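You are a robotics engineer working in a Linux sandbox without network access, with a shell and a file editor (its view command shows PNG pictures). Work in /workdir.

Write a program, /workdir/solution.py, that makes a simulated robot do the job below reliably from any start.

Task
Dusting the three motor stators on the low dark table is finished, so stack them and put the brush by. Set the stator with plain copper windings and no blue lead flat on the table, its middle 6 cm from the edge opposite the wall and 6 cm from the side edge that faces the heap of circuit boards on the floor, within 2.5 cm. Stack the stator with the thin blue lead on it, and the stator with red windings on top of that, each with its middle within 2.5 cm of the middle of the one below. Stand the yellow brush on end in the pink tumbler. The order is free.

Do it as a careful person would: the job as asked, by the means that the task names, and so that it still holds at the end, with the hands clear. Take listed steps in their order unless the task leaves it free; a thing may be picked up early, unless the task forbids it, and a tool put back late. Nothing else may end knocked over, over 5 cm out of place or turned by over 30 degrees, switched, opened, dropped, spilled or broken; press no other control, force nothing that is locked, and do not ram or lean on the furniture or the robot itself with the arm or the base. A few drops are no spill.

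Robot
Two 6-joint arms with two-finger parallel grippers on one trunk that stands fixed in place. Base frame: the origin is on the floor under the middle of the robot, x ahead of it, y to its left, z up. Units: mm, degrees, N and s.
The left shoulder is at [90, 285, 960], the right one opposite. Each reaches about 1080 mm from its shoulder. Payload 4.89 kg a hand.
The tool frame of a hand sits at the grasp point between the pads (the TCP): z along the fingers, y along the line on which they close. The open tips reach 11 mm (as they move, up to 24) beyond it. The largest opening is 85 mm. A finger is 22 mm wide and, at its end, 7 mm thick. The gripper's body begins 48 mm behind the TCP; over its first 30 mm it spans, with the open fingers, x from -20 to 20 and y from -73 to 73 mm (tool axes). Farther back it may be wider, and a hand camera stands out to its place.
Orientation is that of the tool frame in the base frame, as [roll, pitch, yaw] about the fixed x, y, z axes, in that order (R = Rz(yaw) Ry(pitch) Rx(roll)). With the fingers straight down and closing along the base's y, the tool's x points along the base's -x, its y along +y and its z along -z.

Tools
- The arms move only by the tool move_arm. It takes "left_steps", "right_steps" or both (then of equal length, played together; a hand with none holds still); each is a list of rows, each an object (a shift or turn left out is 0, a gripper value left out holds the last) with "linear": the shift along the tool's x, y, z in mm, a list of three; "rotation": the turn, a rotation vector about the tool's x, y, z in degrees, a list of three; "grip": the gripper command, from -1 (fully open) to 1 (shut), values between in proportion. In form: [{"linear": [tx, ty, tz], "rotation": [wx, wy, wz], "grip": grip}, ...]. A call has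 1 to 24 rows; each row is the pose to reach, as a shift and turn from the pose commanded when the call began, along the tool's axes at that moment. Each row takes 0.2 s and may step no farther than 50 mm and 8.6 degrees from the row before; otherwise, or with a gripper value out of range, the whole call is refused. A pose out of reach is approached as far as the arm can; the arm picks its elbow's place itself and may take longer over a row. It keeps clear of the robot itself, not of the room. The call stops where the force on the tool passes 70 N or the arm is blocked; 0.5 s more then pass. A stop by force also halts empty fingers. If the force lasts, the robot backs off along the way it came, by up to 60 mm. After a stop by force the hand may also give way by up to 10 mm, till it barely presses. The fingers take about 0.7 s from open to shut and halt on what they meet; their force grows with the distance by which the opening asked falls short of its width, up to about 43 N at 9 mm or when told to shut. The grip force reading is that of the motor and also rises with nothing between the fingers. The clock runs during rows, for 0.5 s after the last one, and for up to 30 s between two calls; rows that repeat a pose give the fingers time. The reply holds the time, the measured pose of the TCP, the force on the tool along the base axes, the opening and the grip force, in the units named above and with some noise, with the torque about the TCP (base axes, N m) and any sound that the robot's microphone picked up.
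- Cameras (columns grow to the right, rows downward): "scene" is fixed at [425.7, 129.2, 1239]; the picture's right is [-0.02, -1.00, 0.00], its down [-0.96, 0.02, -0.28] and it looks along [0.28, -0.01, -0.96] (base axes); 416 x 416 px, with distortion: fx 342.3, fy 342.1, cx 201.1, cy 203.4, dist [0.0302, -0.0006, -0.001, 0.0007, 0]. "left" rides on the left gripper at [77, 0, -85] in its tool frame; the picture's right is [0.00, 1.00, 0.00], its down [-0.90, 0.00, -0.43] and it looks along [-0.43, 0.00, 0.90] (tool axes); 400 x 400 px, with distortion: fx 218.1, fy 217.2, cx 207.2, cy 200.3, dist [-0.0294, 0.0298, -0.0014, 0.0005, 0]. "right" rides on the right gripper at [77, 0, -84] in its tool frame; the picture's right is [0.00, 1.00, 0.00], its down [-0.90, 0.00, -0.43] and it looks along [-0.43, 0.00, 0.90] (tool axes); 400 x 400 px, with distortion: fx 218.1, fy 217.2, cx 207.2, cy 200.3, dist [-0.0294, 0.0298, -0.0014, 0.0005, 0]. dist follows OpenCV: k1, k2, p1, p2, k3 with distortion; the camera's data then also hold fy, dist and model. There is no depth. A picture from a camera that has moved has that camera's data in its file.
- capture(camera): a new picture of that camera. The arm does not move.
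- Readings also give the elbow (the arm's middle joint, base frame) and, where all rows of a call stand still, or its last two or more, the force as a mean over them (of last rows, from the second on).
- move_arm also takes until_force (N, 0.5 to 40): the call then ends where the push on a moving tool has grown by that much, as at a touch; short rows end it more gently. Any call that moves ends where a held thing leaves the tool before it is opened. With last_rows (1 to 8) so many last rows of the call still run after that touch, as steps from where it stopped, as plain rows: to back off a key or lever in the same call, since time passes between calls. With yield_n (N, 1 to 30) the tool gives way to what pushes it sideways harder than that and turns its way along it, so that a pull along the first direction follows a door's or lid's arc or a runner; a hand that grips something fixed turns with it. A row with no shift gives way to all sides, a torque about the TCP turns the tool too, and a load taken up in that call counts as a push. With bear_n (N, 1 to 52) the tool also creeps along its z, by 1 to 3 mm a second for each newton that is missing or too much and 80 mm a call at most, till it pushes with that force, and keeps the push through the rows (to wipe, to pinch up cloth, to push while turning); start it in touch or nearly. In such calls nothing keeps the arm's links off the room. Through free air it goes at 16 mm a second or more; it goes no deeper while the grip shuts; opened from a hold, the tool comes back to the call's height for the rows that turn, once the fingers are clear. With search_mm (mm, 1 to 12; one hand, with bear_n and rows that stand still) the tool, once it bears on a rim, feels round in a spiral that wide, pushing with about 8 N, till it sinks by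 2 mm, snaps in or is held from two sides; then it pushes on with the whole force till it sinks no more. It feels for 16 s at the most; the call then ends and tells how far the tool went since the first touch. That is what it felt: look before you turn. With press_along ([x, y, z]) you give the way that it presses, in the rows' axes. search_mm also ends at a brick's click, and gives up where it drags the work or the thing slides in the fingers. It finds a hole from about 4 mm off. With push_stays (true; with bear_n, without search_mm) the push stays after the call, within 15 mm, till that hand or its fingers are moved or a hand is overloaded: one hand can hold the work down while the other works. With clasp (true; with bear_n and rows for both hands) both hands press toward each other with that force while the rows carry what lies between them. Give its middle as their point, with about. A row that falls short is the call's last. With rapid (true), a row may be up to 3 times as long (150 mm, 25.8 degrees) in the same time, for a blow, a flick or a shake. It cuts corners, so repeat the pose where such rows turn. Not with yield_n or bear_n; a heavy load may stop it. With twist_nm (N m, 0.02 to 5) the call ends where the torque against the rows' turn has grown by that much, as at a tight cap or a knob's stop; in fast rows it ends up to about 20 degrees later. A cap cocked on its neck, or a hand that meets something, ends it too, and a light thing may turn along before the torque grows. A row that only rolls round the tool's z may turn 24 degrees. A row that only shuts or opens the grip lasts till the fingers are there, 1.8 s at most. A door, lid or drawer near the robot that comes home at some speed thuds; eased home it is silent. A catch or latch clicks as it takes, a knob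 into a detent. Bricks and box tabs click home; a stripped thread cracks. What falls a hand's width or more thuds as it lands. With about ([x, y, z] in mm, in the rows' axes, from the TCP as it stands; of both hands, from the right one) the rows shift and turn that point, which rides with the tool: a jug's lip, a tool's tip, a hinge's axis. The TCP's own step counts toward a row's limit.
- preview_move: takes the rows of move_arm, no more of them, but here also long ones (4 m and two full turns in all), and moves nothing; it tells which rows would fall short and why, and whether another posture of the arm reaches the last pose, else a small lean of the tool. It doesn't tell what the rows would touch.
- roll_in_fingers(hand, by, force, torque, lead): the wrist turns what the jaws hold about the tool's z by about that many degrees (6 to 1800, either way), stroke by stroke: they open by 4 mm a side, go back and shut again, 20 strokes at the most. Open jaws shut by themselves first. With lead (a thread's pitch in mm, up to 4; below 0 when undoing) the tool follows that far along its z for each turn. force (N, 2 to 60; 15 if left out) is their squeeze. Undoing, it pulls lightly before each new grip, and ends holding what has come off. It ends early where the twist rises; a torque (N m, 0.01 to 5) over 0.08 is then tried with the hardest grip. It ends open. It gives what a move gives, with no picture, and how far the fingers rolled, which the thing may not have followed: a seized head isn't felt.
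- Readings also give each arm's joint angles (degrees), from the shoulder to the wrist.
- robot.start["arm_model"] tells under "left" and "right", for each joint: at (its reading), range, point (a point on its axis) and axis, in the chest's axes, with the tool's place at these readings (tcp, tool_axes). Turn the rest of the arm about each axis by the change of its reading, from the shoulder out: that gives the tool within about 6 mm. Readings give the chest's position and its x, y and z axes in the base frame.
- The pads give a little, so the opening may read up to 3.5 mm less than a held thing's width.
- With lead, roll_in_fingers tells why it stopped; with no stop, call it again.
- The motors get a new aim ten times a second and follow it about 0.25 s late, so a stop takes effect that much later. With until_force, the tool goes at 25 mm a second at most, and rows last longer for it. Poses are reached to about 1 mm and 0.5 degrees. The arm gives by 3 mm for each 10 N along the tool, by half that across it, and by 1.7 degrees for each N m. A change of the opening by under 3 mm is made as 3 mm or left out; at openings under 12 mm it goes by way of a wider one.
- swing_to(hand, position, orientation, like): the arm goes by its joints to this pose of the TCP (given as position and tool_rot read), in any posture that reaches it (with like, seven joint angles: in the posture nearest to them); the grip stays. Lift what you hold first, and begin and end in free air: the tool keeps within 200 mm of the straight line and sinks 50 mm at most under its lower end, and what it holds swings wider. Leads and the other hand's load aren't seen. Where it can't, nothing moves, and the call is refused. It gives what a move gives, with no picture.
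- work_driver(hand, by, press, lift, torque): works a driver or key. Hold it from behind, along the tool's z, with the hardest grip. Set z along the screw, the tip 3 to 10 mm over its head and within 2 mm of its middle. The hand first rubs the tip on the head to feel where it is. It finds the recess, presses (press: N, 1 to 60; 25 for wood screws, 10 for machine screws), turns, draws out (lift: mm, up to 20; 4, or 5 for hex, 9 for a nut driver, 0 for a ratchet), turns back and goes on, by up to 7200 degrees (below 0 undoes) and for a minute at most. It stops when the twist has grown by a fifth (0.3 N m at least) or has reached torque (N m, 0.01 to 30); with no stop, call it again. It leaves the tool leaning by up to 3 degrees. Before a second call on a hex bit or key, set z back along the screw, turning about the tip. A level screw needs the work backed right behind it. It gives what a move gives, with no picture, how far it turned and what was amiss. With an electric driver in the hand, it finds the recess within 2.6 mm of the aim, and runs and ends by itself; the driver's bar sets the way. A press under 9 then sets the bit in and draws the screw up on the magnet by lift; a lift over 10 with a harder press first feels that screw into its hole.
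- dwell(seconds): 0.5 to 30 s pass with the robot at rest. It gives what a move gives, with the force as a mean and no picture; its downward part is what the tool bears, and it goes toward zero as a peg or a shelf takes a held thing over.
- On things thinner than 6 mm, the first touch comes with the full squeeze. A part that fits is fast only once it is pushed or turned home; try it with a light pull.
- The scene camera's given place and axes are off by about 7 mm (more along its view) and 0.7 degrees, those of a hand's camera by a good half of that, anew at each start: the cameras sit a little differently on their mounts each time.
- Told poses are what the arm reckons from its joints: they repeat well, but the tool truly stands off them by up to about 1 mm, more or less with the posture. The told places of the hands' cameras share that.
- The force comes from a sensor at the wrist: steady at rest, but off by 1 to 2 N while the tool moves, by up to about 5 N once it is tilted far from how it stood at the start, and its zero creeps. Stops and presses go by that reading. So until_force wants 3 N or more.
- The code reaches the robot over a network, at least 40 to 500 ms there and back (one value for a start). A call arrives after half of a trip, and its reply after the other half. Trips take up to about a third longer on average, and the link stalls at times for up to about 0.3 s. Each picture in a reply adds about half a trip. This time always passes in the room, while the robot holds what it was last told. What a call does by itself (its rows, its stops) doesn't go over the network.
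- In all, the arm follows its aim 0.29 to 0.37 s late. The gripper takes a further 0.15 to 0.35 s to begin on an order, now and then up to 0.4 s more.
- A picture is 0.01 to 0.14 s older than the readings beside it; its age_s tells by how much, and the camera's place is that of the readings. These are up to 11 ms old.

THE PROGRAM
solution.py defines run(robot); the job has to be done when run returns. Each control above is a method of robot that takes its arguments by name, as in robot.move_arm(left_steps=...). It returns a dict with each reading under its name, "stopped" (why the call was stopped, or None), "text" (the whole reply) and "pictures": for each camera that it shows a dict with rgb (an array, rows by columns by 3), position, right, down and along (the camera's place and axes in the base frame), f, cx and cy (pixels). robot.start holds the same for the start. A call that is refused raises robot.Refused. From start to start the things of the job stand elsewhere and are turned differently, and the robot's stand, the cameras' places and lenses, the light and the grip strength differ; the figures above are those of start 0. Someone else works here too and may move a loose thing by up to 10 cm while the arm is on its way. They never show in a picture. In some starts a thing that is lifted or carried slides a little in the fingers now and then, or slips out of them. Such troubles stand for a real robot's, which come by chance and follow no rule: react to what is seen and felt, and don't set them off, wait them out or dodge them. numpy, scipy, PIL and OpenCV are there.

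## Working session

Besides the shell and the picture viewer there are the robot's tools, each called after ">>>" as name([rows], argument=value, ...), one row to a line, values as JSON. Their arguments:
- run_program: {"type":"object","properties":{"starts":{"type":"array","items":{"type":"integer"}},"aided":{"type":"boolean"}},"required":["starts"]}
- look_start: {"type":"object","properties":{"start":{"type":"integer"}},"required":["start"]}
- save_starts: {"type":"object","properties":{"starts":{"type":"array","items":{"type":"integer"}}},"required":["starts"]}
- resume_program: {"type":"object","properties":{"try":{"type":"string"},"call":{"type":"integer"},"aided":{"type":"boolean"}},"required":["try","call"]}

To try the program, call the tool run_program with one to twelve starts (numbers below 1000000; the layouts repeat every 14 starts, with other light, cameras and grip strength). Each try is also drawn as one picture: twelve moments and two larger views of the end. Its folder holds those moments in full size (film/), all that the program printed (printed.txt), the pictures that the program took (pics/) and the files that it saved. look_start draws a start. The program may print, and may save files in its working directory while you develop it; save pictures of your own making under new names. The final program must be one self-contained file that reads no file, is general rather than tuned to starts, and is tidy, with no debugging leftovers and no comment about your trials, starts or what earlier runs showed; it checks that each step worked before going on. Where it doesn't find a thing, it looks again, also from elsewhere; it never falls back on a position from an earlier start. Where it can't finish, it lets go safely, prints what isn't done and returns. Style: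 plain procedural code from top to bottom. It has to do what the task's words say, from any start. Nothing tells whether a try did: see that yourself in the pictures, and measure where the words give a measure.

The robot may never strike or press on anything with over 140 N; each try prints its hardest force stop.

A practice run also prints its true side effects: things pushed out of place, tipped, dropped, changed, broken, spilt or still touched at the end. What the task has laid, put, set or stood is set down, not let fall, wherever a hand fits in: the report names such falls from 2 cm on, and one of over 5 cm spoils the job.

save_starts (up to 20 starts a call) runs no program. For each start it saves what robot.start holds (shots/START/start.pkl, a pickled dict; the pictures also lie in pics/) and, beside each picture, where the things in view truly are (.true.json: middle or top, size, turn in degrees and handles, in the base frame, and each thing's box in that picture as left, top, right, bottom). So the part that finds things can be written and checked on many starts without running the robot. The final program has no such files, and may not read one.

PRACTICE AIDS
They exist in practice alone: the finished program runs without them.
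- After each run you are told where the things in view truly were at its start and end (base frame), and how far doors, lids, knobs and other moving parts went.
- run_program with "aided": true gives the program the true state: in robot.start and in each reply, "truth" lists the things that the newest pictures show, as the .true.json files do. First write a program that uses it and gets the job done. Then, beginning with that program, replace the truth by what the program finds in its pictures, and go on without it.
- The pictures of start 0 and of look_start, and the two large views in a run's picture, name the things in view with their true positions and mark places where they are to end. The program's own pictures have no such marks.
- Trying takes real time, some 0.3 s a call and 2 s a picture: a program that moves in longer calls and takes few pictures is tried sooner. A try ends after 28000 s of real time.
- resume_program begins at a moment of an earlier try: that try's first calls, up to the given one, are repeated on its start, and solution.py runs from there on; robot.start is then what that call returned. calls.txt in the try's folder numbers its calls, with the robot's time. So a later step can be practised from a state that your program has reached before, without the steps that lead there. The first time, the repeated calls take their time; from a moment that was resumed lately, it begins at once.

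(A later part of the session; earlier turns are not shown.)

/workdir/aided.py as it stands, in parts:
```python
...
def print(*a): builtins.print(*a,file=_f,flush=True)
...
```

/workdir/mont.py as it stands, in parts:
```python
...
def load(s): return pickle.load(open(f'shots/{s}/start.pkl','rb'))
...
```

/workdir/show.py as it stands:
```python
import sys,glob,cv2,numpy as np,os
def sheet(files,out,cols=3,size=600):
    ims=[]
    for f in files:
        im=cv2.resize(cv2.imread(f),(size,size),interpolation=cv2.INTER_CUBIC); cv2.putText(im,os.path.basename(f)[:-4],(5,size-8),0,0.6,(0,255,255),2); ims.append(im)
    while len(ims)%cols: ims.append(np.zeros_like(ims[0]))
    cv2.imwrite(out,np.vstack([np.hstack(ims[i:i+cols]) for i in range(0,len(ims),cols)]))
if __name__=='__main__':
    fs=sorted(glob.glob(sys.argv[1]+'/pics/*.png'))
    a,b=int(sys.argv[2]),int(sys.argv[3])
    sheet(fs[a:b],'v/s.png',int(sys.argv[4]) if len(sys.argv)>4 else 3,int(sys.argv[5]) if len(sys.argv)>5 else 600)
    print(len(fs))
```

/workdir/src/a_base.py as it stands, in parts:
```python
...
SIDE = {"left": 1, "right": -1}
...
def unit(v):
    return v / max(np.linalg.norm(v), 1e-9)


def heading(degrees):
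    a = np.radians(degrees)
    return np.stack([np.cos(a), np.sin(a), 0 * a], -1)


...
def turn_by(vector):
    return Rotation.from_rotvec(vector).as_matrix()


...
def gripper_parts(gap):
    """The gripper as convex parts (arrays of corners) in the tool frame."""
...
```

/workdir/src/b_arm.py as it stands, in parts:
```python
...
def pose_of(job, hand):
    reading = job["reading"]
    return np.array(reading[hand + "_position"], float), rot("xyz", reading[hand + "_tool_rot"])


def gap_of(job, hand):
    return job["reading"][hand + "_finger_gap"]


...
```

>>> run_program(starts=[0,1,2,3,4,5,6,7,8,9,12,13], aided=true)

```text
start 0: the program ran to its end; ended at 69 s after 32 calls; force stops 0; side effects: none; picture: runs/009_start0/film.png
truly, at the start (base frame, mm): copper stator middle [639.0, 125.0, 326.0], turned -107.0 degrees; low table middle [732.0, 190.0, 150.0], turned -90.0 degrees; stator with a blue lead middle [723.0, 21.0, 324.0], turned -156.0 degrees; red stator middle [725.0, 271.0, 319.0], turned -128.0 degrees; yellow brush middle [544.0, 183.0, 305.0], turned 12.0 degrees; pink tumbler middle [838.0, 34.0, 349.0], turned 87.0 degrees; small red screwdriver middle [724.0, 358.0, 306.0], turned 8.0 degrees; plastic lever middle [668.0, 338.0, 303.0], turned 7.0 degrees; yellow screwdriver middle [788.0, 278.0, 309.0], turned -45.0 degrees; brown screwdriver middle [716.0, 211.0, 313.0], turned -32.0 degrees; remote control middle [814.0, 290.0, 311.0], turned -49.0 degrees; adapter cord middle [928.0, -16.0, 391.0]; small dark blue capacitor middle [648.0, 227.0, 305.0], turned -20.0 degrees; pale blue box capacitor middle [633.0, 231.0, 302.0], turned -38.0 degrees; white capacitor middle [608.0, 232.0, 303.0],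 turned -82.0 degrees; ceramic resistor middle [657.0, 218.0, 302.0], turned 2.0 degrees
truly, at the end (base frame, mm): copper stator middle [639.0, 125.0, 326.0], turned -107.0 degrees; low table middle [732.0, 190.0, 150.0], turned -90.0 degrees; stator with a blue lead middle [723.0, 21.0, 324.0], turned -156.0 degrees; red stator middle [725.0, 271.0, 319.0], turned -128.0 degrees; yellow brush middle [544.0, 183.0, 305.0], turned 12.0 degrees; pink tumbler middle [838.0, 34.0, 349.0], turned 87.0 degrees; adapter cord middle [928.0, -16.0, 391.0]; white plastic scrap middle [715.0, 151.0, 301.0], turned -90.0 degrees; dead phone middle [811.0, 150.0, 304.0], turned -44.0 degrees; drive frame middle [890.0, 132.0, 312.0], turned -101.0 degrees; pump cover middle [834.0, 193.0, 311.0], turned -75.0 degrees; beige plastic scrap middle [678.0, 206.0, 304.0], turned -70.0 degrees; yellow plastic scrap middle [635.0, 191.0, 301.0], turned -130.0 degrees; white plastic scrap middle [562.0, 91.0, 301.0], turned -80.0 degrees; ceramic resistor middle [657.0, 218.0, 302.0], turned 2.0 degrees; small dark blue capacitor middle [626.0, 208.0, 302.0], turned -41.0 degrees

start 1: the program ran to its end; ended at 74 s after 32 calls; force stops 0; side effects: none; picture: runs/009_start1/film.png
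truly, at the start (base frame, mm): copper stator middle [632.0, 16.0, 326.0], turned 124.0 degrees; low table middle [732.0, 140.0, 150.0], turned -90.0 degrees; stator with a blue lead middle [737.0, 1.0, 324.0], turned -98.0 degrees; red stator middle [725.0, 221.0, 319.0], turned -128.0 degrees; yellow brush middle [544.0, 133.0, 305.0], turned 12.0 degrees; pink tumbler middle [868.0, -30.0, 349.0], turned -10.0 degrees; plastic lever middle [668.0, 288.0, 303.0], turned 7.0 degrees; small red screwdriver middle [724.0, 308.0, 306.0], turned 8.0 degrees; brown screwdriver middle [716.0, 161.0, 313.0], turned -32.0 degrees; yellow screwdriver middle [788.0, 228.0, 309.0], turned -45.0 degrees; white capacitor middle [608.0, 182.0, 303.0], turned -82.0 degrees; small dark blue capacitor middle [648.0, 177.0, 305.0], turned -20.0 degrees; pale blue box capacitor middle [633.0, 181.0, 302.0], turned -38.0 degrees; small dark blue capacitor middle [625.0, 173.0, 303.0], turned -15.0 degrees; small black capacitor middle [627.0, 165.0, 303.0], turned 7.0 degrees; ceramic resistor middle [657.0, 168.0, 302.0], turned 2.0 degrees
truly, at the end (base frame, mm): copper stator middle [632.0, 16.0, 326.0], turned 124.0 degrees; low table middle [732.0, 140.0, 150.0], turned -90.0 degrees; stator with a blue lead middle [737.0, 1.0, 324.0], turned -98.0 degrees; red stator middle [725.0, 221.0, 319.0], turned -128.0 degrees; yellow brush middle [544.0, 133.0, 305.0], turned 12.0 degrees; pink tumbler middle [868.0, -30.0, 349.0], turned -10.0 degrees; dead phone middle [811.0, 100.0, 304.0], turned -44.0 degrees; white plastic scrap middle [715.0, 101.0, 301.0], turned -90.0 degrees; adapter cord middle [928.0, -66.0, 391.0]; pump cover middle [833.0, 143.0, 311.0], turned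 -75.0 degrees; drive frame middle [890.0, 82.0, 312.0], turned -101.0 degrees; beige plastic scrap middle [678.0, 156.0, 304.0], turned -70.0 degrees; yellow plastic scrap middle [635.0, 141.0, 301.0], turned -130.0 degrees; ceramic resistor middle [657.0, 168.0, 302.0], turned 2.0 degrees; small dark blue capacitor middle [648.0, 177.0, 305.0], turned -20.0 degrees; small dark blue capacitor middle [626.0, 158.0, 302.0], turned -41.0 degrees

start 2: the program ran to its end; ended at 73 s after 32 calls; force stops 0; side effects: none; picture: runs/009_start2/film.png
truly, at the start (base frame, mm): copper stator middle [645.0, -7.0, 326.0], turned -56.0 degrees; low table middle [732.0, 140.0, 150.0], turned -90.0 degrees; stator with a blue lead middle [737.0, 1.0, 324.0], turned -98.0 degrees; red stator middle [725.0, 221.0, 319.0], turned -128.0 degrees; yellow brush middle [544.0, 133.0, 305.0], turned 12.0 degrees; pink tumbler middle [870.0, -20.0, 349.0], turned -90.0 degrees; brown screwdriver middle [716.0, 161.0, 313.0], turned -32.0 degrees; plastic lever middle [668.0, 288.0, 303.0], turned 7.0 degrees; small dark blue capacitor middle [648.0, 177.0, 305.0], turned -20.0 degrees; pale blue box capacitor middle [633.0, 181.0, 302.0], turned -38.0 degrees; white capacitor middle [608.0, 182.0, 303.0], turned -82.0 degrees; small dark blue capacitor middle [625.0, 173.0, 303.0], turned -15.0 degrees; small red screwdriver middle [724.0, 308.0, 306.0], turned 8.0 degrees; yellow screwdriver middle [788.0, 228.0, 309.0], turned -45.0 degrees; ceramic resistor middle [657.0, 168.0, 302.0], turned 2.0 degrees; beige plastic scrap middle [678.0, 156.0, 304.0], turned -70.0 degrees
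truly, at the end (base frame, mm): copper stator middle [645.0, -7.0, 326.0], turned -56.0 degrees; low table middle [732.0, 140.0, 150.0], turned -90.0 degrees; stator with a blue lead middle [737.0, 1.0, 324.0], turned -98.0 degrees; red stator middle [725.0, 221.0, 319.0], turned -128.0 degrees; yellow brush middle [544.0, 133.0, 305.0], turned 12.0 degrees; pink tumbler middle [870.0, -20.0, 349.0], turned -90.0 degrees; dead phone middle [811.0, 100.0, 304.0], turned -44.0 degrees; white plastic scrap middle [715.0, 101.0, 301.0], turned -90.0 degrees; adapter cord middle [928.0, -66.0, 391.0]; pump cover middle [833.0, 143.0, 311.0], turned -75.0 degrees; drive frame middle [890.0, 82.0, 312.0], turned -101.0 degrees; beige plastic scrap middle [678.0, 156.0, 304.0], turned -70.0 degrees; yellow plastic scrap middle [635.0, 141.0, 301.0], turned -130.0 degrees; ceramic resistor middle [657.0, 168.0, 302.0], turned 2.0 degrees; small dark blue capacitor middle [648.0, 177.0, 305.0], turned -20.0 degrees; small dark blue capacitor middle [626.0, 158.0, 302.0], turned -41.0 degrees

start 3: the program ran to its end; ended at 75 s after 32 calls; force stops 0; side effects: none; picture: runs/009_start3/film.png
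truly, at the start (base frame, mm): copper stator middle [619.0, -70.0, 326.0], turned 93.0 degrees; low table middle [732.0, 90.0, 150.0], turned -90.0 degrees; stator with a blue lead middle [760.0, -66.0, 324.0], turned -2.0 degrees; red stator middle [725.0, 171.0, 319.0], turned -128.0 degrees; yellow brush middle [544.0, 83.0, 305.0], turned 12.0 degrees; pink tumbler middle [870.0, -70.0, 349.0], turned -90.0 degrees; small red screwdriver middle [724.0, 258.0, 306.0], turned 8.0 degrees; adapter cord middle [928.0, -116.0, 391.0]; plastic lever middle [668.0, 238.0, 303.0], turned 7.0 degrees; yellow screwdriver middle [788.0, 178.0, 309.0], turned -45.0 degrees; brown screwdriver middle [716.0, 111.0, 313.0], turned -32.0 degrees; remote control middle [814.0, 190.0, 311.0], turned -49.0 degrees; small dark blue capacitor middle [648.0, 127.0, 305.0], turned -20.0 degrees; pale blue box capacitor middle [633.0, 131.0, 302.0], turned -38.0 degrees
truly, at the end (base frame, mm): copper stator middle [619.0, -70.0, 326.0], turned 93.0 degrees; low table middle [732.0, 90.0, 150.0], turned -90.0 degrees; stator with a blue lead middle [760.0, -66.0, 324.0], turned -2.0 degrees; red stator middle [725.0, 171.0, 319.0], turned -128.0 degrees; yellow brush middle [544.0, 83.0, 305.0], turned 12.0 degrees; pink tumbler middle [870.0, -70.0, 349.0], turned -90.0 degrees; adapter cord middle [928.0, -116.0, 391.0]; dead phone middle [811.0, 50.0, 304.0], turned -44.0 degrees; white plastic scrap middle [715.0, 51.0, 301.0], turned -90.0 degrees; drive frame middle [890.0, 32.0, 312.0], turned -101.0 degrees; pump cover middle [833.0, 93.0, 311.0], turned -75.0 degrees; beige plastic scrap middle [678.0, 106.0, 304.0], turned -70.0 degrees; yellow plastic scrap middle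 [635.0, 91.0, 301.0], turned -130.0 degrees; ceramic resistor middle [657.0, 118.0, 302.0], turned 2.0 degrees; white plastic scrap middle [562.0, -9.0, 301.0], turned -80.0 degrees; small dark blue capacitor middle [648.0, 127.0, 305.0], turned -20.0 degrees

start 4: the program ran to its end; ended at 76 s after 32 calls; force stops 0; side effects: none; picture: runs/009_start4/film.png
truly, at the start (base frame, mm): copper stator middle [633.0, 17.0, 326.0], turned 105.0 degrees; low table middle [732.0, 140.0, 150.0], turned -90.0 degrees; stator with a blue lead middle [737.0, 1.0, 324.0], turned -98.0 degrees; red stator middle [725.0, 221.0, 319.0], turned -128.0 degrees; yellow brush middle [544.0, 133.0, 305.0], turned 12.0 degrees; pink tumbler middle [870.0, -20.0, 349.0], turned -90.0 degrees; brown screwdriver middle [716.0, 161.0, 313.0], turned -32.0 degrees; plastic lever middle [668.0, 288.0, 303.0], turned 7.0 degrees; white capacitor middle [608.0, 182.0, 303.0], turned -82.0 degrees; pale blue box capacitor middle [633.0, 181.0, 302.0], turned -38.0 degrees; small red screwdriver middle [724.0, 308.0, 306.0], turned 8.0 degrees; ceramic resistor middle [657.0, 168.0, 302.0], turned 2.0 degrees; yellow screwdriver middle [788.0, 228.0, 309.0], turned -45.0 degrees; beige plastic scrap middle [678.0, 156.0, 304.0], turned -70.0 degrees; remote control middle [814.0, 240.0, 311.0], turned -49.0 degrees; white plastic scrap middle [562.0, 41.0, 301.0], turned -80.0 degrees
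truly, at the end (base frame, mm): copper stator middle [633.0, 17.0, 326.0], turned 105.0 degrees; low table middle [732.0, 140.0, 150.0], turned -90.0 degrees; stator with a blue lead middle [737.0, 1.0, 324.0], turned -98.0 degrees; red stator middle [725.0, 221.0, 319.0], turned -128.0 degrees; yellow brush middle [544.0, 133.0, 305.0], turned 12.0 degrees; pink tumbler middle [870.0, -20.0, 349.0], turned -90.0 degrees; dead phone middle [811.0, 100.0, 304.0], turned -44.0 degrees; white plastic scrap middle [715.0, 101.0, 301.0], turned -90.0 degrees; adapter cord middle [928.0, -66.0, 391.0]; pump cover middle [833.0, 143.0, 311.0], turned -75.0 degrees; drive frame middle [890.0, 82.0, 312.0], turned -101.0 degrees; beige plastic scrap middle [678.0, 156.0, 304.0], turned -70.0 degrees; yellow plastic scrap middle [635.0, 141.0, 301.0], turned -130.0 degrees; ceramic resistor middle [657.0, 168.0, 302.0], turned 2.0 degrees; small dark blue capacitor middle [648.0, 177.0, 305.0], turned -20.0 degrees; small dark blue capacitor middle [626.0, 158.0, 302.0], turned -41.0 degrees

start 5: the program ran to its end; ended at 82 s after 32 calls; force stops 0; side effects: none; picture: runs/009_start5/film.png
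truly, at the start (base frame, mm): copper stator middle [567.0, -17.0, 326.0], turned 151.0 degrees; low table middle [682.0, 140.0, 150.0], turned -90.0 degrees; stator with a blue lead middle [687.0, 1.0, 324.0], turned -98.0 degrees; red stator middle [675.0, 221.0, 319.0], turned -128.0 degrees; yellow brush middle [494.0, 133.0, 305.0], turned 12.0 degrees; pink tumbler middle [820.0, -20.0, 349.0], turned -90.0 degrees; plastic lever middle [618.0, 288.0, 303.0], turned 7.0 degrees; brown screwdriver middle [666.0, 161.0, 313.0], turned -32.0 degrees; small red screwdriver middle [674.0, 308.0, 306.0], turned 8.0 degrees; yellow screwdriver middle [738.0, 228.0, 309.0], turned -45.0 degrees; small dark blue capacitor middle [598.0, 177.0, 305.0], turned -20.0 degrees; white capacitor middle [558.0, 182.0, 303.0], turned -82.0 degrees; pale blue box capacitor middle [583.0, 181.0, 302.0], turned -38.0 degrees; small dark blue capacitor middle [575.0, 173.0, 303.0], turned -15.0 degrees; small black capacitor middle [577.0, 165.0, 303.0], turned 7.0 degrees; ceramic resistor middle [607.0, 168.0, 302.0], turned 2.0 degrees
truly, at the end (base frame, mm): copper stator middle [567.0, -17.0, 326.0], turned 151.0 degrees; low table middle [682.0, 140.0, 150.0], turned -90.0 degrees; stator with a blue lead middle [687.0, 1.0, 324.0], turned -98.0 degrees; red stator middle [675.0, 221.0, 319.0], turned -128.0 degrees; yellow brush middle [494.0, 133.0, 305.0], turned 12.0 degrees; pink tumbler middle [820.0, -20.0, 349.0], turned -90.0 degrees; dead phone middle [761.0, 100.0, 304.0], turned -44.0 degrees; white plastic scrap middle [665.0, 101.0, 301.0], turned -90.0 degrees; adapter cord middle [878.0, -66.0, 391.0]; pump cover middle [783.0, 143.0, 311.0], turned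 -75.0 degrees; drive frame middle [840.0, 82.0, 312.0], turned -101.0 degrees; beige plastic scrap middle [628.0, 156.0, 304.0], turned -70.0 degrees; yellow plastic scrap middle [585.0, 141.0, 301.0], turned -130.0 degrees; ceramic resistor middle [607.0, 168.0, 302.0], turned 2.0 degrees; small dark blue capacitor middle [598.0, 177.0, 305.0], turned -20.0 degrees; small dark blue capacitor middle [576.0, 158.0, 302.0], turned -41.0 degrees

start 6: the program ran to its end; ended at 70 s after 32 calls; force stops 0; side effects: none; picture: runs/009_start6/film.png
truly, at the start (base frame, mm): copper stator middle [621.0, -24.0, 326.0], turned -171.0 degrees; low table middle [732.0, 140.0, 150.0], turned -90.0 degrees; stator with a blue lead middle [737.0, 1.0, 324.0], turned -98.0 degrees; red stator middle [725.0, 221.0, 319.0], turned -128.0 degrees; yellow brush middle [544.0, 133.0, 305.0], turned 12.0 degrees; pink tumbler middle [889.0, -20.0, 349.0], turned 69.0 degrees; small red screwdriver middle [724.0, 308.0, 306.0], turned 8.0 degrees; yellow screwdriver middle [788.0, 228.0, 309.0], turned -45.0 degrees; plastic lever middle [668.0, 288.0, 303.0], turned 7.0 degrees; remote control middle [814.0, 240.0, 311.0], turned -49.0 degrees; brown screwdriver middle [716.0, 161.0, 313.0], turned -32.0 degrees; adapter cord middle [928.0, -66.0, 391.0]; small dark blue capacitor middle [648.0, 177.0, 305.0], turned -20.0 degrees; small black capacitor middle [605.0, 197.0, 303.0], turned -80.0 degrees; pale blue box capacitor middle [633.0, 181.0, 302.0], turned -38.0 degrees; white plastic scrap middle [562.0, 41.0, 301.0], turned -80.0 degrees
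truly, at the end (base frame, mm): copper stator middle [621.0, -24.0, 326.0], turned -171.0 degrees; low table middle [732.0, 140.0, 150.0], turned -90.0 degrees; stator with a blue lead middle [737.0, 1.0, 324.0], turned -98.0 degrees; red stator middle [725.0, 221.0, 319.0], turned -128.0 degrees; yellow brush middle [544.0, 133.0, 305.0], turned 12.0 degrees; pink tumbler middle [889.0, -20.0, 349.0], turned 69.0 degrees; dead phone middle [811.0, 100.0, 304.0], turned -44.0 degrees; white plastic scrap middle [715.0, 101.0, 301.0], turned -90.0 degrees; adapter cord middle [928.0, -66.0, 391.0]; pump cover middle [833.0, 143.0, 311.0], turned -75.0 degrees; drive frame middle [890.0, 82.0, 312.0], turned -101.0 degrees; beige plastic scrap middle [678.0, 156.0, 304.0], turned -70.0 degrees; yellow plastic scrap middle [635.0, 141.0, 301.0], turned -130.0 degrees; ceramic resistor middle [657.0, 168.0, 302.0], turned 2.0 degrees; small dark blue capacitor middle [648.0, 177.0, 305.0], turned -20.0 degrees; small dark blue capacitor middle [626.0, 158.0, 302.0], turned -41.0 degrees

start 7: the program ran to its end; ended at 72 s after 32 calls; force stops 0; side effects: none; picture: runs/009_start7/film.png
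truly, at the start (base frame, mm): copper stator middle [570.0, 29.0, 326.0], turned -171.0 degrees; low table middle [682.0, 140.0, 150.0], turned -90.0 degrees; stator with a blue lead middle [687.0, 1.0, 324.0], turned -98.0 degrees; red stator middle [675.0, 221.0, 319.0], turned -128.0 degrees; yellow brush middle [494.0, 133.0, 305.0], turned 12.0 degrees; pink tumbler middle [776.0, -26.0, 349.0], turned -163.0 degrees; adapter cord middle [878.0, -66.0, 391.0]; yellow screwdriver middle [738.0, 228.0, 309.0], turned -45.0 degrees; small red screwdriver middle [674.0, 308.0, 306.0], turned 8.0 degrees; remote control middle [764.0, 240.0, 311.0], turned -49.0 degrees; plastic lever middle [618.0, 288.0, 303.0], turned 7.0 degrees; brown screwdriver middle [666.0, 161.0, 313.0], turned -32.0 degrees; pump cover middle [783.0, 143.0, 311.0], turned -75.0 degrees; small dark blue capacitor middle [598.0, 177.0, 305.0], turned -20.0 degrees; beige plastic scrap middle [628.0, 156.0, 304.0], turned -70.0 degrees; ceramic resistor middle [607.0, 168.0, 302.0], turned 2.0 degrees
truly, at the end (base frame, mm): copper stator middle [570.0, 29.0, 326.0], turned -171.0 degrees; low table middle [682.0, 140.0, 150.0], turned -90.0 degrees; stator with a blue lead middle [687.0, 1.0, 324.0], turned -98.0 degrees; red stator middle [675.0, 221.0, 319.0], turned -128.0 degrees; yellow brush middle [494.0, 133.0, 305.0], turned 12.0 degrees; pink tumbler middle [776.0, -26.0, 349.0], turned -163.0 degrees; dead phone middle [761.0, 100.0, 304.0], turned -44.0 degrees; white plastic scrap middle [665.0, 101.0, 301.0], turned -90.0 degrees; adapter cord middle [878.0, -66.0, 391.0]; pump cover middle [783.0, 143.0, 311.0], turned -75.0 degrees; drive frame middle [840.0, 82.0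, 312.0], turned -101.0 degrees; beige plastic scrap middle [628.0, 156.0, 304.0], turned -70.0 degrees; yellow plastic scrap middle [585.0, 141.0, 301.0], turned -130.0 degrees; ceramic resistor middle [607.0, 168.0, 302.0], turned 2.0 degrees; small dark blue capacitor middle [598.0, 177.0, 305.0], turned -20.0 degrees; small dark blue capacitor middle [576.0, 158.0, 302.0], turned -41.0 degrees

start 8: the program ran to its end; ended at 67 s after 32 calls; force stops 0; side effects: none; picture: runs/009_start8/film.png
truly, at the start (base frame, mm): copper stator middle [643.0, 25.0, 326.0], turned -106.0 degrees; low table middle [732.0, 190.0, 150.0], turned -90.0 degrees; stator with a blue lead middle [737.0, 51.0, 324.0], turned -98.0 degrees; red stator middle [725.0, 271.0, 319.0], turned -128.0 degrees; yellow brush middle [544.0, 183.0, 305.0], turned 12.0 degrees; pink tumbler middle [870.0, 30.0, 349.0], turned -90.0 degrees; white capacitor middle [608.0, 232.0, 303.0], turned -82.0 degrees; brown screwdriver middle [716.0, 211.0, 313.0], turned -32.0 degrees; plastic lever middle [668.0, 338.0, 303.0], turned 7.0 degrees; small dark blue capacitor middle [625.0, 223.0, 303.0], turned -15.0 degrees; pale blue box capacitor middle [633.0, 231.0, 302.0], turned -38.0 degrees; small dark blue capacitor middle [648.0, 227.0, 305.0], turned -20.0 degrees; ceramic resistor middle [657.0, 218.0, 302.0], turned 2.0 degrees; small red screwdriver middle [724.0, 358.0, 306.0], turned 8.0 degrees; beige plastic scrap middle [678.0, 206.0, 304.0], turned -70.0 degrees; yellow screwdriver middle [788.0, 278.0, 309.0], turned -45.0 degrees
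truly, at the end (base frame, mm): copper stator middle [643.0, 25.0, 326.0], turned -106.0 degrees; low table middle [732.0, 190.0, 150.0], turned -90.0 degrees; stator with a blue lead middle [737.0, 51.0, 324.0], turned -98.0 degrees; red stator middle [725.0, 271.0, 319.0], turned -128.0 degrees; yellow brush middle [544.0, 183.0, 305.0], turned 12.0 degrees; pink tumbler middle [870.0, 30.0, 349.0], turned -90.0 degrees; dead phone middle [811.0, 150.0, 304.0], turned -44.0 degrees; white plastic scrap middle [715.0, 151.0, 301.0], turned -90.0 degrees; adapter cord middle [928.0, -16.0, 391.0]; pump cover middle [834.0, 193.0, 311.0], turned -75.0 degrees; drive frame middle [890.0, 132.0, 312.0], turned -101.0 degrees; beige plastic scrap middle [678.0, 206.0, 304.0], turned -70.0 degrees; yellow plastic scrap middle [635.0, 191.0, 301.0], turned -130.0 degrees; ceramic resistor middle [657.0, 218.0, 302.0], turned 2.0 degrees; small dark blue capacitor middle [648.0, 227.0, 305.0], turned -20.0 degrees; small dark blue capacitor middle [626.0, 208.0, 302.0], turned -41.0 degrees

start 9: the program ran to its end; ended at 73 s after 32 calls; force stops 0; side effects: none; picture: runs/009_start9/film.png
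truly, at the start (base frame, mm): copper stator middle [538.0, 19.0, 326.0], turned -78.0 degrees; low table middle [682.0, 190.0, 150.0], turned -90.0 degrees; stator with a blue lead middle [687.0, 51.0, 324.0], turned -98.0 degrees; red stator middle [675.0, 271.0, 319.0], turned -128.0 degrees; yellow brush middle [494.0, 183.0, 305.0], turned 12.0 degrees; pink tumbler middle [820.0, 30.0, 349.0], turned -90.0 degrees; adapter cord middle [878.0, -16.0, 391.0]; brown screwdriver middle [666.0, 211.0, 313.0], turned -32.0 degrees; plastic lever middle [618.0, 338.0, 303.0], turned 7.0 degrees; white capacitor middle [558.0, 232.0, 303.0], turned -82.0 degrees; pale blue box capacitor middle [583.0, 231.0, 302.0], turned -38.0 degrees; small red screwdriver middle [674.0, 358.0, 306.0], turned 8.0 degrees; ceramic resistor middle [607.0, 218.0, 302.0], turned 2.0 degrees; yellow screwdriver middle [738.0, 278.0, 309.0], turned -45.0 degrees; beige plastic scrap middle [628.0, 206.0, 304.0], turned -70.0 degrees; remote control middle [764.0, 290.0, 311.0], turned -49.0 degrees
truly, at the end (base frame, mm): copper stator middle [538.0, 19.0, 326.0], turned -78.0 degrees; low table middle [682.0, 190.0, 150.0], turned -90.0 degrees; stator with a blue lead middle [687.0, 51.0, 324.0], turned -98.0 degrees; red stator middle [675.0, 271.0, 319.0], turned -128.0 degrees; yellow brush middle [494.0, 183.0, 305.0], turned 12.0 degrees; pink tumbler middle [820.0, 30.0, 349.0], turned -90.0 degrees; dead phone middle [761.0, 150.0, 304.0], turned -44.0 degrees; white plastic scrap middle [665.0, 151.0, 301.0], turned -90.0 degrees; adapter cord middle [878.0, -16.0, 391.0]; pump cover middle [784.0, 193.0, 311.0], turned -75.0 degrees; drive frame middle [840.0, 132.0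, 312.0], turned -101.0 degrees; beige plastic scrap middle [628.0, 206.0, 304.0], turned -70.0 degrees; yellow plastic scrap middle [585.0, 191.0, 301.0], turned -130.0 degrees; ceramic resistor middle [607.0, 218.0, 302.0], turned 2.0 degrees; small dark blue capacitor middle [598.0, 227.0, 305.0], turned -20.0 degrees; small dark blue capacitor middle [576.0, 208.0, 302.0], turned -41.0 degrees

start 12: the program ran to its end; ended at 76 s after 32 calls; force stops 0; side effects: none; picture: runs/009_start12/film.png
truly, at the start (base frame, mm): copper stator middle [589.0, 75.0, 326.0], turned -107.0 degrees; low table middle [681.0, 140.0, 150.0], turned -90.0 degrees; stator with a blue lead middle [687.0, 1.0, 324.0], turned -98.0 degrees; red stator middle [675.0, 221.0, 319.0], turned -128.0 degrees; yellow brush middle [494.0, 133.0, 305.0], turned 12.0 degrees; pink tumbler middle [815.0, -10.0, 349.0], turned -89.0 degrees; small red screwdriver middle [674.0, 308.0, 306.0], turned 8.0 degrees; yellow screwdriver middle [738.0, 228.0, 309.0], turned -45.0 degrees; plastic lever middle [618.0, 289.0, 303.0], turned 7.0 degrees; adapter cord middle [878.0, -66.0, 391.0]; brown screwdriver middle [666.0, 161.0, 313.0], turned -32.0 degrees; remote control middle [764.0, 240.0, 311.0], turned -49.0 degrees; small dark blue capacitor middle [598.0, 177.0, 305.0], turned -20.0 degrees; pale blue box capacitor middle [583.0, 181.0, 302.0], turned -38.0 degrees; ceramic resistor middle [607.0, 168.0, 302.0], turned 2.0 degrees; white capacitor middle [558.0, 182.0, 303.0], turned -82.0 degrees
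truly, at the end (base frame, mm): copper stator middle [589.0, 75.0, 326.0], turned -107.0 degrees; low table middle [681.0, 140.0, 150.0], turned -90.0 degrees; stator with a blue lead middle [687.0, 1.0, 324.0], turned -98.0 degrees; red stator middle [675.0, 221.0, 319.0], turned -128.0 degrees; yellow brush middle [494.0, 133.0, 305.0], turned 12.0 degrees; pink tumbler middle [815.0, -10.0, 349.0], turned -89.0 degrees; dead phone middle [761.0, 100.0, 304.0], turned -44.0 degrees; white plastic scrap middle [665.0, 102.0, 301.0], turned -90.0 degrees; adapter cord middle [878.0, -66.0, 391.0]; pump cover middle [783.0, 143.0, 311.0], turned -75.0 degrees; drive frame middle [840.0, 82.0, 312.0], turned -101.0 degrees; beige plastic scrap middle [628.0, 156.0, 304.0], turned -70.0 degrees; yellow plastic scrap middle [585.0, 141.0, 301.0], turned -130.0 degrees; ceramic resistor middle [607.0, 168.0, 302.0], turned 2.0 degrees; small dark blue capacitor middle [598.0, 177.0, 305.0], turned -20.0 degrees; small dark blue capacitor middle [575.0, 158.0, 302.0], turned -41.0 degrees

start 13: the program ran to its end; ended at 68 s after 32 calls; force stops 0; side effects: none; picture: runs/009_start13/film.png
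truly, at the start (base frame, mm): copper stator middle [639.0, 75.0, 326.0], turned -107.0 degrees; low table middle [732.0, 140.0, 150.0], turned -90.0 degrees; stator with a blue lead middle [644.0, -27.0, 324.0], turned -149.0 degrees; red stator middle [725.0, 221.0, 319.0], turned -128.0 degrees; yellow brush middle [544.0, 133.0, 305.0], turned 12.0 degrees; pink tumbler middle [870.0, -20.0, 349.0], turned -90.0 degrees; brown screwdriver middle [716.0, 161.0, 313.0], turned -32.0 degrees; white capacitor middle [608.0, 182.0, 303.0], turned -82.0 degrees; pale blue box capacitor middle [633.0, 181.0, 302.0], turned -38.0 degrees; plastic lever middle [668.0, 288.0, 303.0], turned 7.0 degrees; ceramic resistor middle [657.0, 168.0, 302.0], turned 2.0 degrees; beige plastic scrap middle [678.0, 156.0, 304.0], turned -70.0 degrees; small red screwdriver middle [724.0, 308.0, 306.0], turned 8.0 degrees; yellow screwdriver middle [788.0, 228.0, 309.0], turned -45.0 degrees; remote control middle [814.0, 240.0, 311.0], turned -49.0 degrees
truly, at the end (base frame, mm): copper stator middle [639.0, 75.0, 326.0], turned -107.0 degrees; low table middle [732.0, 140.0, 150.0], turned -90.0 degrees; stator with a blue lead middle [644.0, -27.0, 324.0], turned -149.0 degrees; red stator middle [725.0, 221.0, 319.0], turned -128.0 degrees; yellow brush middle [544.0, 133.0, 305.0], turned 12.0 degrees; pink tumbler middle [870.0, -20.0, 349.0], turned -90.0 degrees; white plastic scrap middle [715.0, 101.0, 301.0], turned -90.0 degrees; white plastic scrap middle [562.0, 41.0, 301.0], turned -80.0 degrees; yellow plastic scrap middle [635.0, 141.0, 301.0], turned -130.0 degrees; beige plastic scrap middle [678.0, 156.0, 304.0], turned -70.0 degrees; dead phone middle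 [811.0, 100.0, 304.0], turned -44.0 degrees; ceramic resistor middle [657.0, 168.0, 302.0], turned 2.0 degrees; small black capacitor middle [627.0, 165.0, 303.0], turned 7.0 degrees; small dark blue capacitor middle [648.0, 177.0, 305.0], turned -20.0 degrees; small dark blue capacitor middle [625.0, 173.0, 303.0], turned -15.0 degrees; small black capacitor middle [616.0, 172.0, 302.0], turned -89.0 degrees
```

```bash
cd /workdir && python3 show.py runs/009_start7 3 17 4 450
```

```text
17
```

View /workdir/v/s.png

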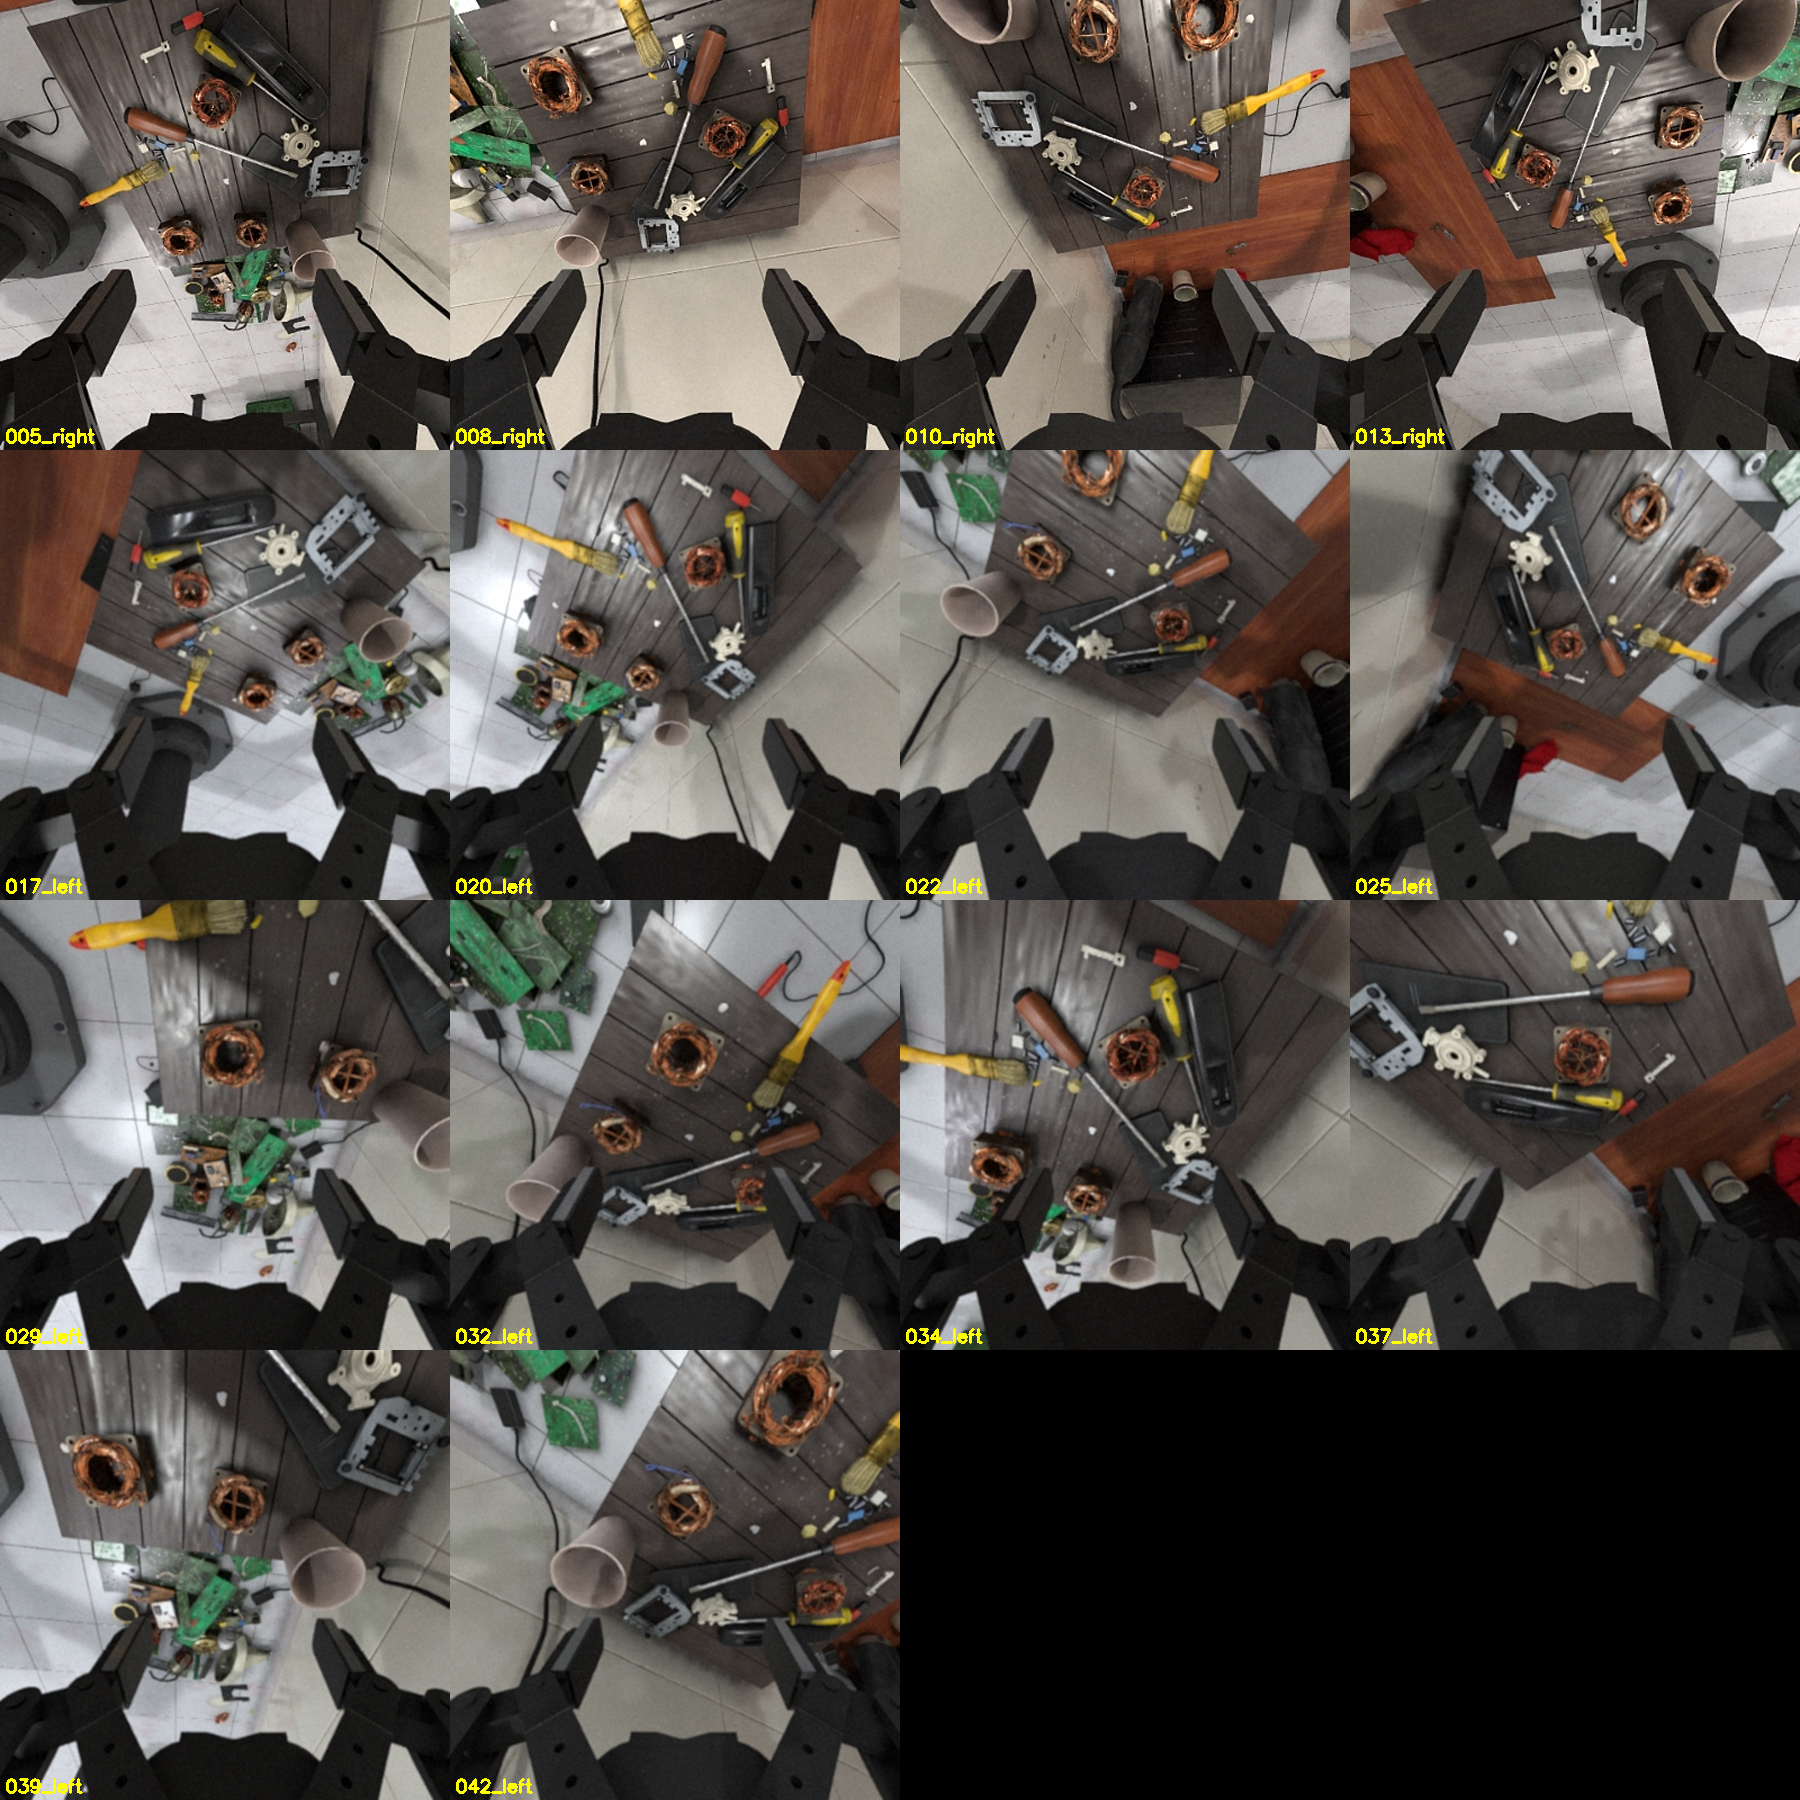

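```bash
cd /workdir && cat > src/c_pic.py <<'E'

# ---------------------------------------------------------------- pictures

def project(pic, points):
    d = (np.asarray(points, float) - pic["at"]) @ pic["axes"]
    depth = np.maximum(d[..., 2], 1.0)
    x, y = np.clip(d[..., 0] / depth, -3, 3), np.clip(d[..., 1] / depth, -3, 3)
    k1, k2, p1, p2, k3 = pic["dist"]
    r2 = np.minimum(x * x + y * y, 3.0)
    g = 1 + r2 * (k1 + r2 * (k2 + r2 * k3))
    u = pic["f"] * (x * g + 2 * p1 * x * y + p2 * (r2 + 2 * x * x)) + pic["cx"]
    v = pic["fy"] * (y * g + p1 * (r2 + 2 * y * y) + 2 * p2 * x * y) + pic["cy"]
    return np.stack([u, v], -1).astype(np.float32)


def sight_lines(pic, pixels):
    """Unit rays through the pixels, in the camera's own axes."""
    lens = np.array([[pic["f"], 0, pic["cx"]], [0, pic["fy"], pic["cy"]], [0, 0, 1]])
    flat = cv2.undistortPoints(np.array(pixels, float).reshape(-1, 1, 2), lens, np.array(pic["dist"], float))[:, 0]
    rays = np.column_stack([flat, np.ones(len(flat))])
    return rays / np.linalg.norm(rays, axis=1, keepdims=True)


def sample(pic, layer, points):
    """A layer of the picture at a two-dimensional array of points in the room."""
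    pixels = project(pic, points)
    return cv2.remap(pic[layer], pixels[..., 0], pixels[..., 1], cv2.INTER_LINEAR)


def plane_grid(centre, yaw, half, cell):
    steps = np.arange(-half, half + cell / 2, cell)
    return centre + steps[:, None, None] * heading(yaw) + steps[None, :, None] * heading(yaw + 90)


def mounted(raw, mount):
    """The camera's place and axes, put right by the shift and turn that it has on its mount."""
    axes = np.array([raw["right"], raw["down"], raw["along"]], float).T
    return {"at": raw["position"] + axes @ mount[:3], "axes": axes @ turn_by(np.radians(mount[3:]))}


def prepare(job, camera, raw):
    """A picture with its camera's true place and a mask of what the gripper leaves in sight."""
    pic = dict(raw, camera=camera, **mounted(raw, job["mount"][camera]))
    pic["log"] = np.log(raw["rgb"].astype(np.float32) + 8)
    seen = np.ones(raw["rgb"].shape[:2], np.uint8)
    if camera in SIDE:
        p, R = pose_of(job, camera)
        for part in gripper_parts(gap_of(job, camera)):
            cv2.fillConvexPoly(seen, cv2.convexHull(project(pic, p + part @ R.T).astype(np.int32)), 0)
    pic["seen"] = cv2.erode(seen, np.ones((5, 5), np.uint8), borderValue=0).astype(np.float32)
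    return pic


def ray_misses(a, rays_a, b, rays_b):
    """By how many pixels matched rays of two cameras miss each other."""
    rays_a, rays_b, base = rays_a @ a["axes"].T, rays_b @ b["axes"].T, unit(b["at"] - a["at"])
    across_a, across_b = np.cross(base, rays_a), np.cross(base, rays_b)
    return 218 * (across_a * rays_b).sum(1) / np.sqrt((across_a ** 2 + across_b ** 2).sum(1) + 1e-9)


def calibrate(job, pics):
    """Find how the hand cameras sit on their mounts, from features that several pictures share."""
    sift, features, pairs = cv2.SIFT_create(contrastThreshold=0.02), [], []
    for pic in pics:
        grey = np.uint8(np.clip((pic["log"].mean(2) - 2.5) * 82, 0, 255))
        points, marks = sift.detectAndCompute(grey, cv2.erode(np.uint8(pic["seen"]), np.ones((15, 15), np.uint8)))
        features.append((sight_lines(pic, cv2.KeyPoint_convert(points) - 0.25), marks) if len(points) > 9 else None)
    for i, j in itertools.combinations([k for k, found in enumerate(features) if found], 2):
        matches = cv2.BFMatcher().knnMatch(features[i][1], features[j][1], k=2)
        index = np.array([(m.queryIdx, m.trainIdx) for m, n in matches if m.distance < 0.75 * n.distance], int).reshape(-1, 2)
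        pairs.append((i, features[i][0][index[:, 0]], j, features[j][0][index[:, 1]]))

    def misses(x):
        cameras = [mounted(pic, x[:6] if pic["camera"] == "left" else x[6:]) for pic in pics]
        return np.concatenate([ray_misses(cameras[i], a, cameras[j], b) for i, a, j, b in pairs]
                              + [x / np.tile([20, 20, 20, 2, 2, 2], 2)])

    x = np.zeros(12)
    for scale in (3.0, 1.0, 0.4):
        x = least_squares(misses, x, loss="cauchy", f_scale=scale).x
    job["mount"].update(left=x[:6], right=x[6:])
    for pic in pics:
        pic.update(mounted(pic, job["mount"][pic["camera"]]))
    job["dbg"] = pairs, misses(x)
    return np.sum(np.abs(misses(x)) < 0.7)

E
cat > data.py <<'E'
import pickle,glob,numpy as np,cv2,os,sys,time
G={}
for f in sorted(glob.glob('/workdir/src/[a-x]_*.py')): exec(compile(open(f).read(),f,'exec'),G)
globals().update({k:v for k,v in G.items() if not k.startswith('__')})
def newjob(): return {'mount':{c:np.zeros(6) for c in('left','right','scene')},'white':{}}
def shots(d):
    "list of (camera, reading, raw picture, truth-so-far)"
    log=pickle.load(open(d+'/log.pkl','rb')); out=[]; T={}
    if log[0][0]=='start':
        for n,kw,r in log:
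            T=dict(T); T.update({t['name']:t for t in r.get('truth',[]) or []})
            if 'left_position' in r: rd=r
            if n=='capture': out.append((kw['camera'],rd,r['pictures'][kw['camera']],T))
    else:
        for h,rd,r in log:
            T=dict(T); T.update({t['name']:t for t in r['truth']}); out.append((h,rd,r['pictures'][h],T))
    return out
def prep(job,s):
    job['reading']=s[1]; return prepare(job,s[0],s[2])
NAMES={'copper':'copper stator','blue':'stator with a blue lead','red':'red stator'}
def body(T,k):
    t=T[NAMES[k]]; return np.array(t['centre'])-11*heading(t['yaw'])*(k=='blue'),t['yaw']
RUNS=sorted(glob.glob('/workdir/runs/009_*'),key=lambda s:int(s.split('start')[1]))
np.set_printoptions(precision=2,suppress=True,linewidth=200)
E
cat > t_cal.py <<'E'
from data import *
for d in RUNS:
    S=shots(d); job=newjob(); pics=[prep(job,s) for s in S]
    t=time.time(); n=calibrate(job,pics[:8]); t=time.time()-t
    pairs,m=job['dbg']; zs={'ll':[],'rr':[],'rl':[]}; c=S[-1][3]['low table']['centre']
    for i,a,j,b in pairs:
        A,B=pics[i],pics[j]; ok=np.abs(ray_misses(A,a,B,b))<0.7
        for ra,rb in zip(a[ok]@A['axes'].T,b[ok]@B['axes'].T):
            s=np.linalg.lstsq(np.array([ra,-rb]).T,B['at']-A['at'],rcond=None)[0]; P=A['at']+s[0]*ra
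            if P[2]<20 and P[2]>-20 : zs[A['camera'][0]+B['camera'][0]].append(P[2])
    m8=dict(job['mount'])
    job=newjob(); calibrate(job,pics)
    print(d[-7:],n,len(m),round(t,1),'L',m8['left'],'R',m8['right'],'dL',job['mount']['left']-m8['left'])
E
python3 t_cal.py
```

```text
_start0 893 1386 1.1 L [  3.96  16.4  -37.6   -0.47  -0.55   0.67] R [  6.54  14.28 -33.14  -0.21  -0.57   0.21] dL [-1.63 -7.75 21.48 -0.03  0.41 -0.61]
_start1 828 1341 0.8 L [ -0.51  38.93 -90.24  -0.48  -0.28   0.83] R [  0.58  36.96 -98.06   0.09  -0.62   0.73] dL [ -2.04 -31.05  81.16  -0.02   0.62  -0.9 ]
_start2 463 1062 1.1 L [  5.79  33.96 -81.07   0.08  -0.63   1.01] R [  4.87  26.52 -65.09  -0.42  -0.69   0.93] dL [ -4.02 -28.08  77.76  -0.1    0.72  -0.9 ]
_start3 630 1090 0.9 L [  11.05   95.59 -476.41   -0.61   -0.19    0.31] R [   6.18  101.59 -474.17   -0.02    0.15   -0.16] dL [ -7.76 -96.54 470.32   0.05   0.23  -0.27]
_start4 695 1129 0.7 L [ 0.41  4.08 10.83  0.22  0.7  -1.36] R [-3.53  6.89 -5.16 -0.3   0.15 -0.76] dL [  2.43   0.59 -11.62  -0.03  -0.57   0.71]
_start5 653 1092 0.8 L [  -0.23    1.82 -307.58   -0.04    0.57    0.01] R [   9.01   -8.72 -300.05   -0.25    0.23   -0.3 ] dL [  2.3    1.22 304.73   0.11  -0.47   0.48]
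_start6 831 1276 0.9 L [ 1.52 -6.89 -4.4   0.15  0.16  0.03] R [-2.91 -9.43 -1.95  0.04  0.27 -0.38] dL [ 0.36  3.61  7.85  0.06 -0.15  0.22]
_start7 407 784 1.1 L [   0.55   37.45 -111.97    0.08    0.01    0.03] R [  6.47  38.32 -92.53  -0.31   0.03   0.44] dL [ -0.85 -37.19  96.75  -0.07   0.24  -0.38]
_start8 789 1233 0.8 L [-1.64  4.38 11.15  0.06  0.53 -0.67] R [-1.04 -0.6  -3.87 -0.3   0.32 -0.82] dL [ 0.55 -0.42 -5.86 -0.13 -0.24  0.45]
_start9 707 1131 0.9 L [-3.04 -9.96 -0.59  0.03  0.22 -0.31] R [  1.24 -10.64  -2.15   0.07   0.11  -0.7 ] dL [ 1.02  5.1  12.44  0.   -0.26  0.42]
start12 623 1085 1.0 L [   4.59   -1.94 -243.41   -0.69    0.37    0.65] R [  -5.72    4.39 -242.54   -0.43   -0.      0.15] dL [ -2.59   1.93 243.82   0.29   0.05  -0.1 ]
start13 662 1244 0.9 L [   2.66  108.63 -355.97   -0.2     0.37    0.25] R [   8.37  107.67 -326.55    0.04    0.06    0.34] dL [  -1.69 -105.92  340.51    0.01    0.22   -0.45]
```

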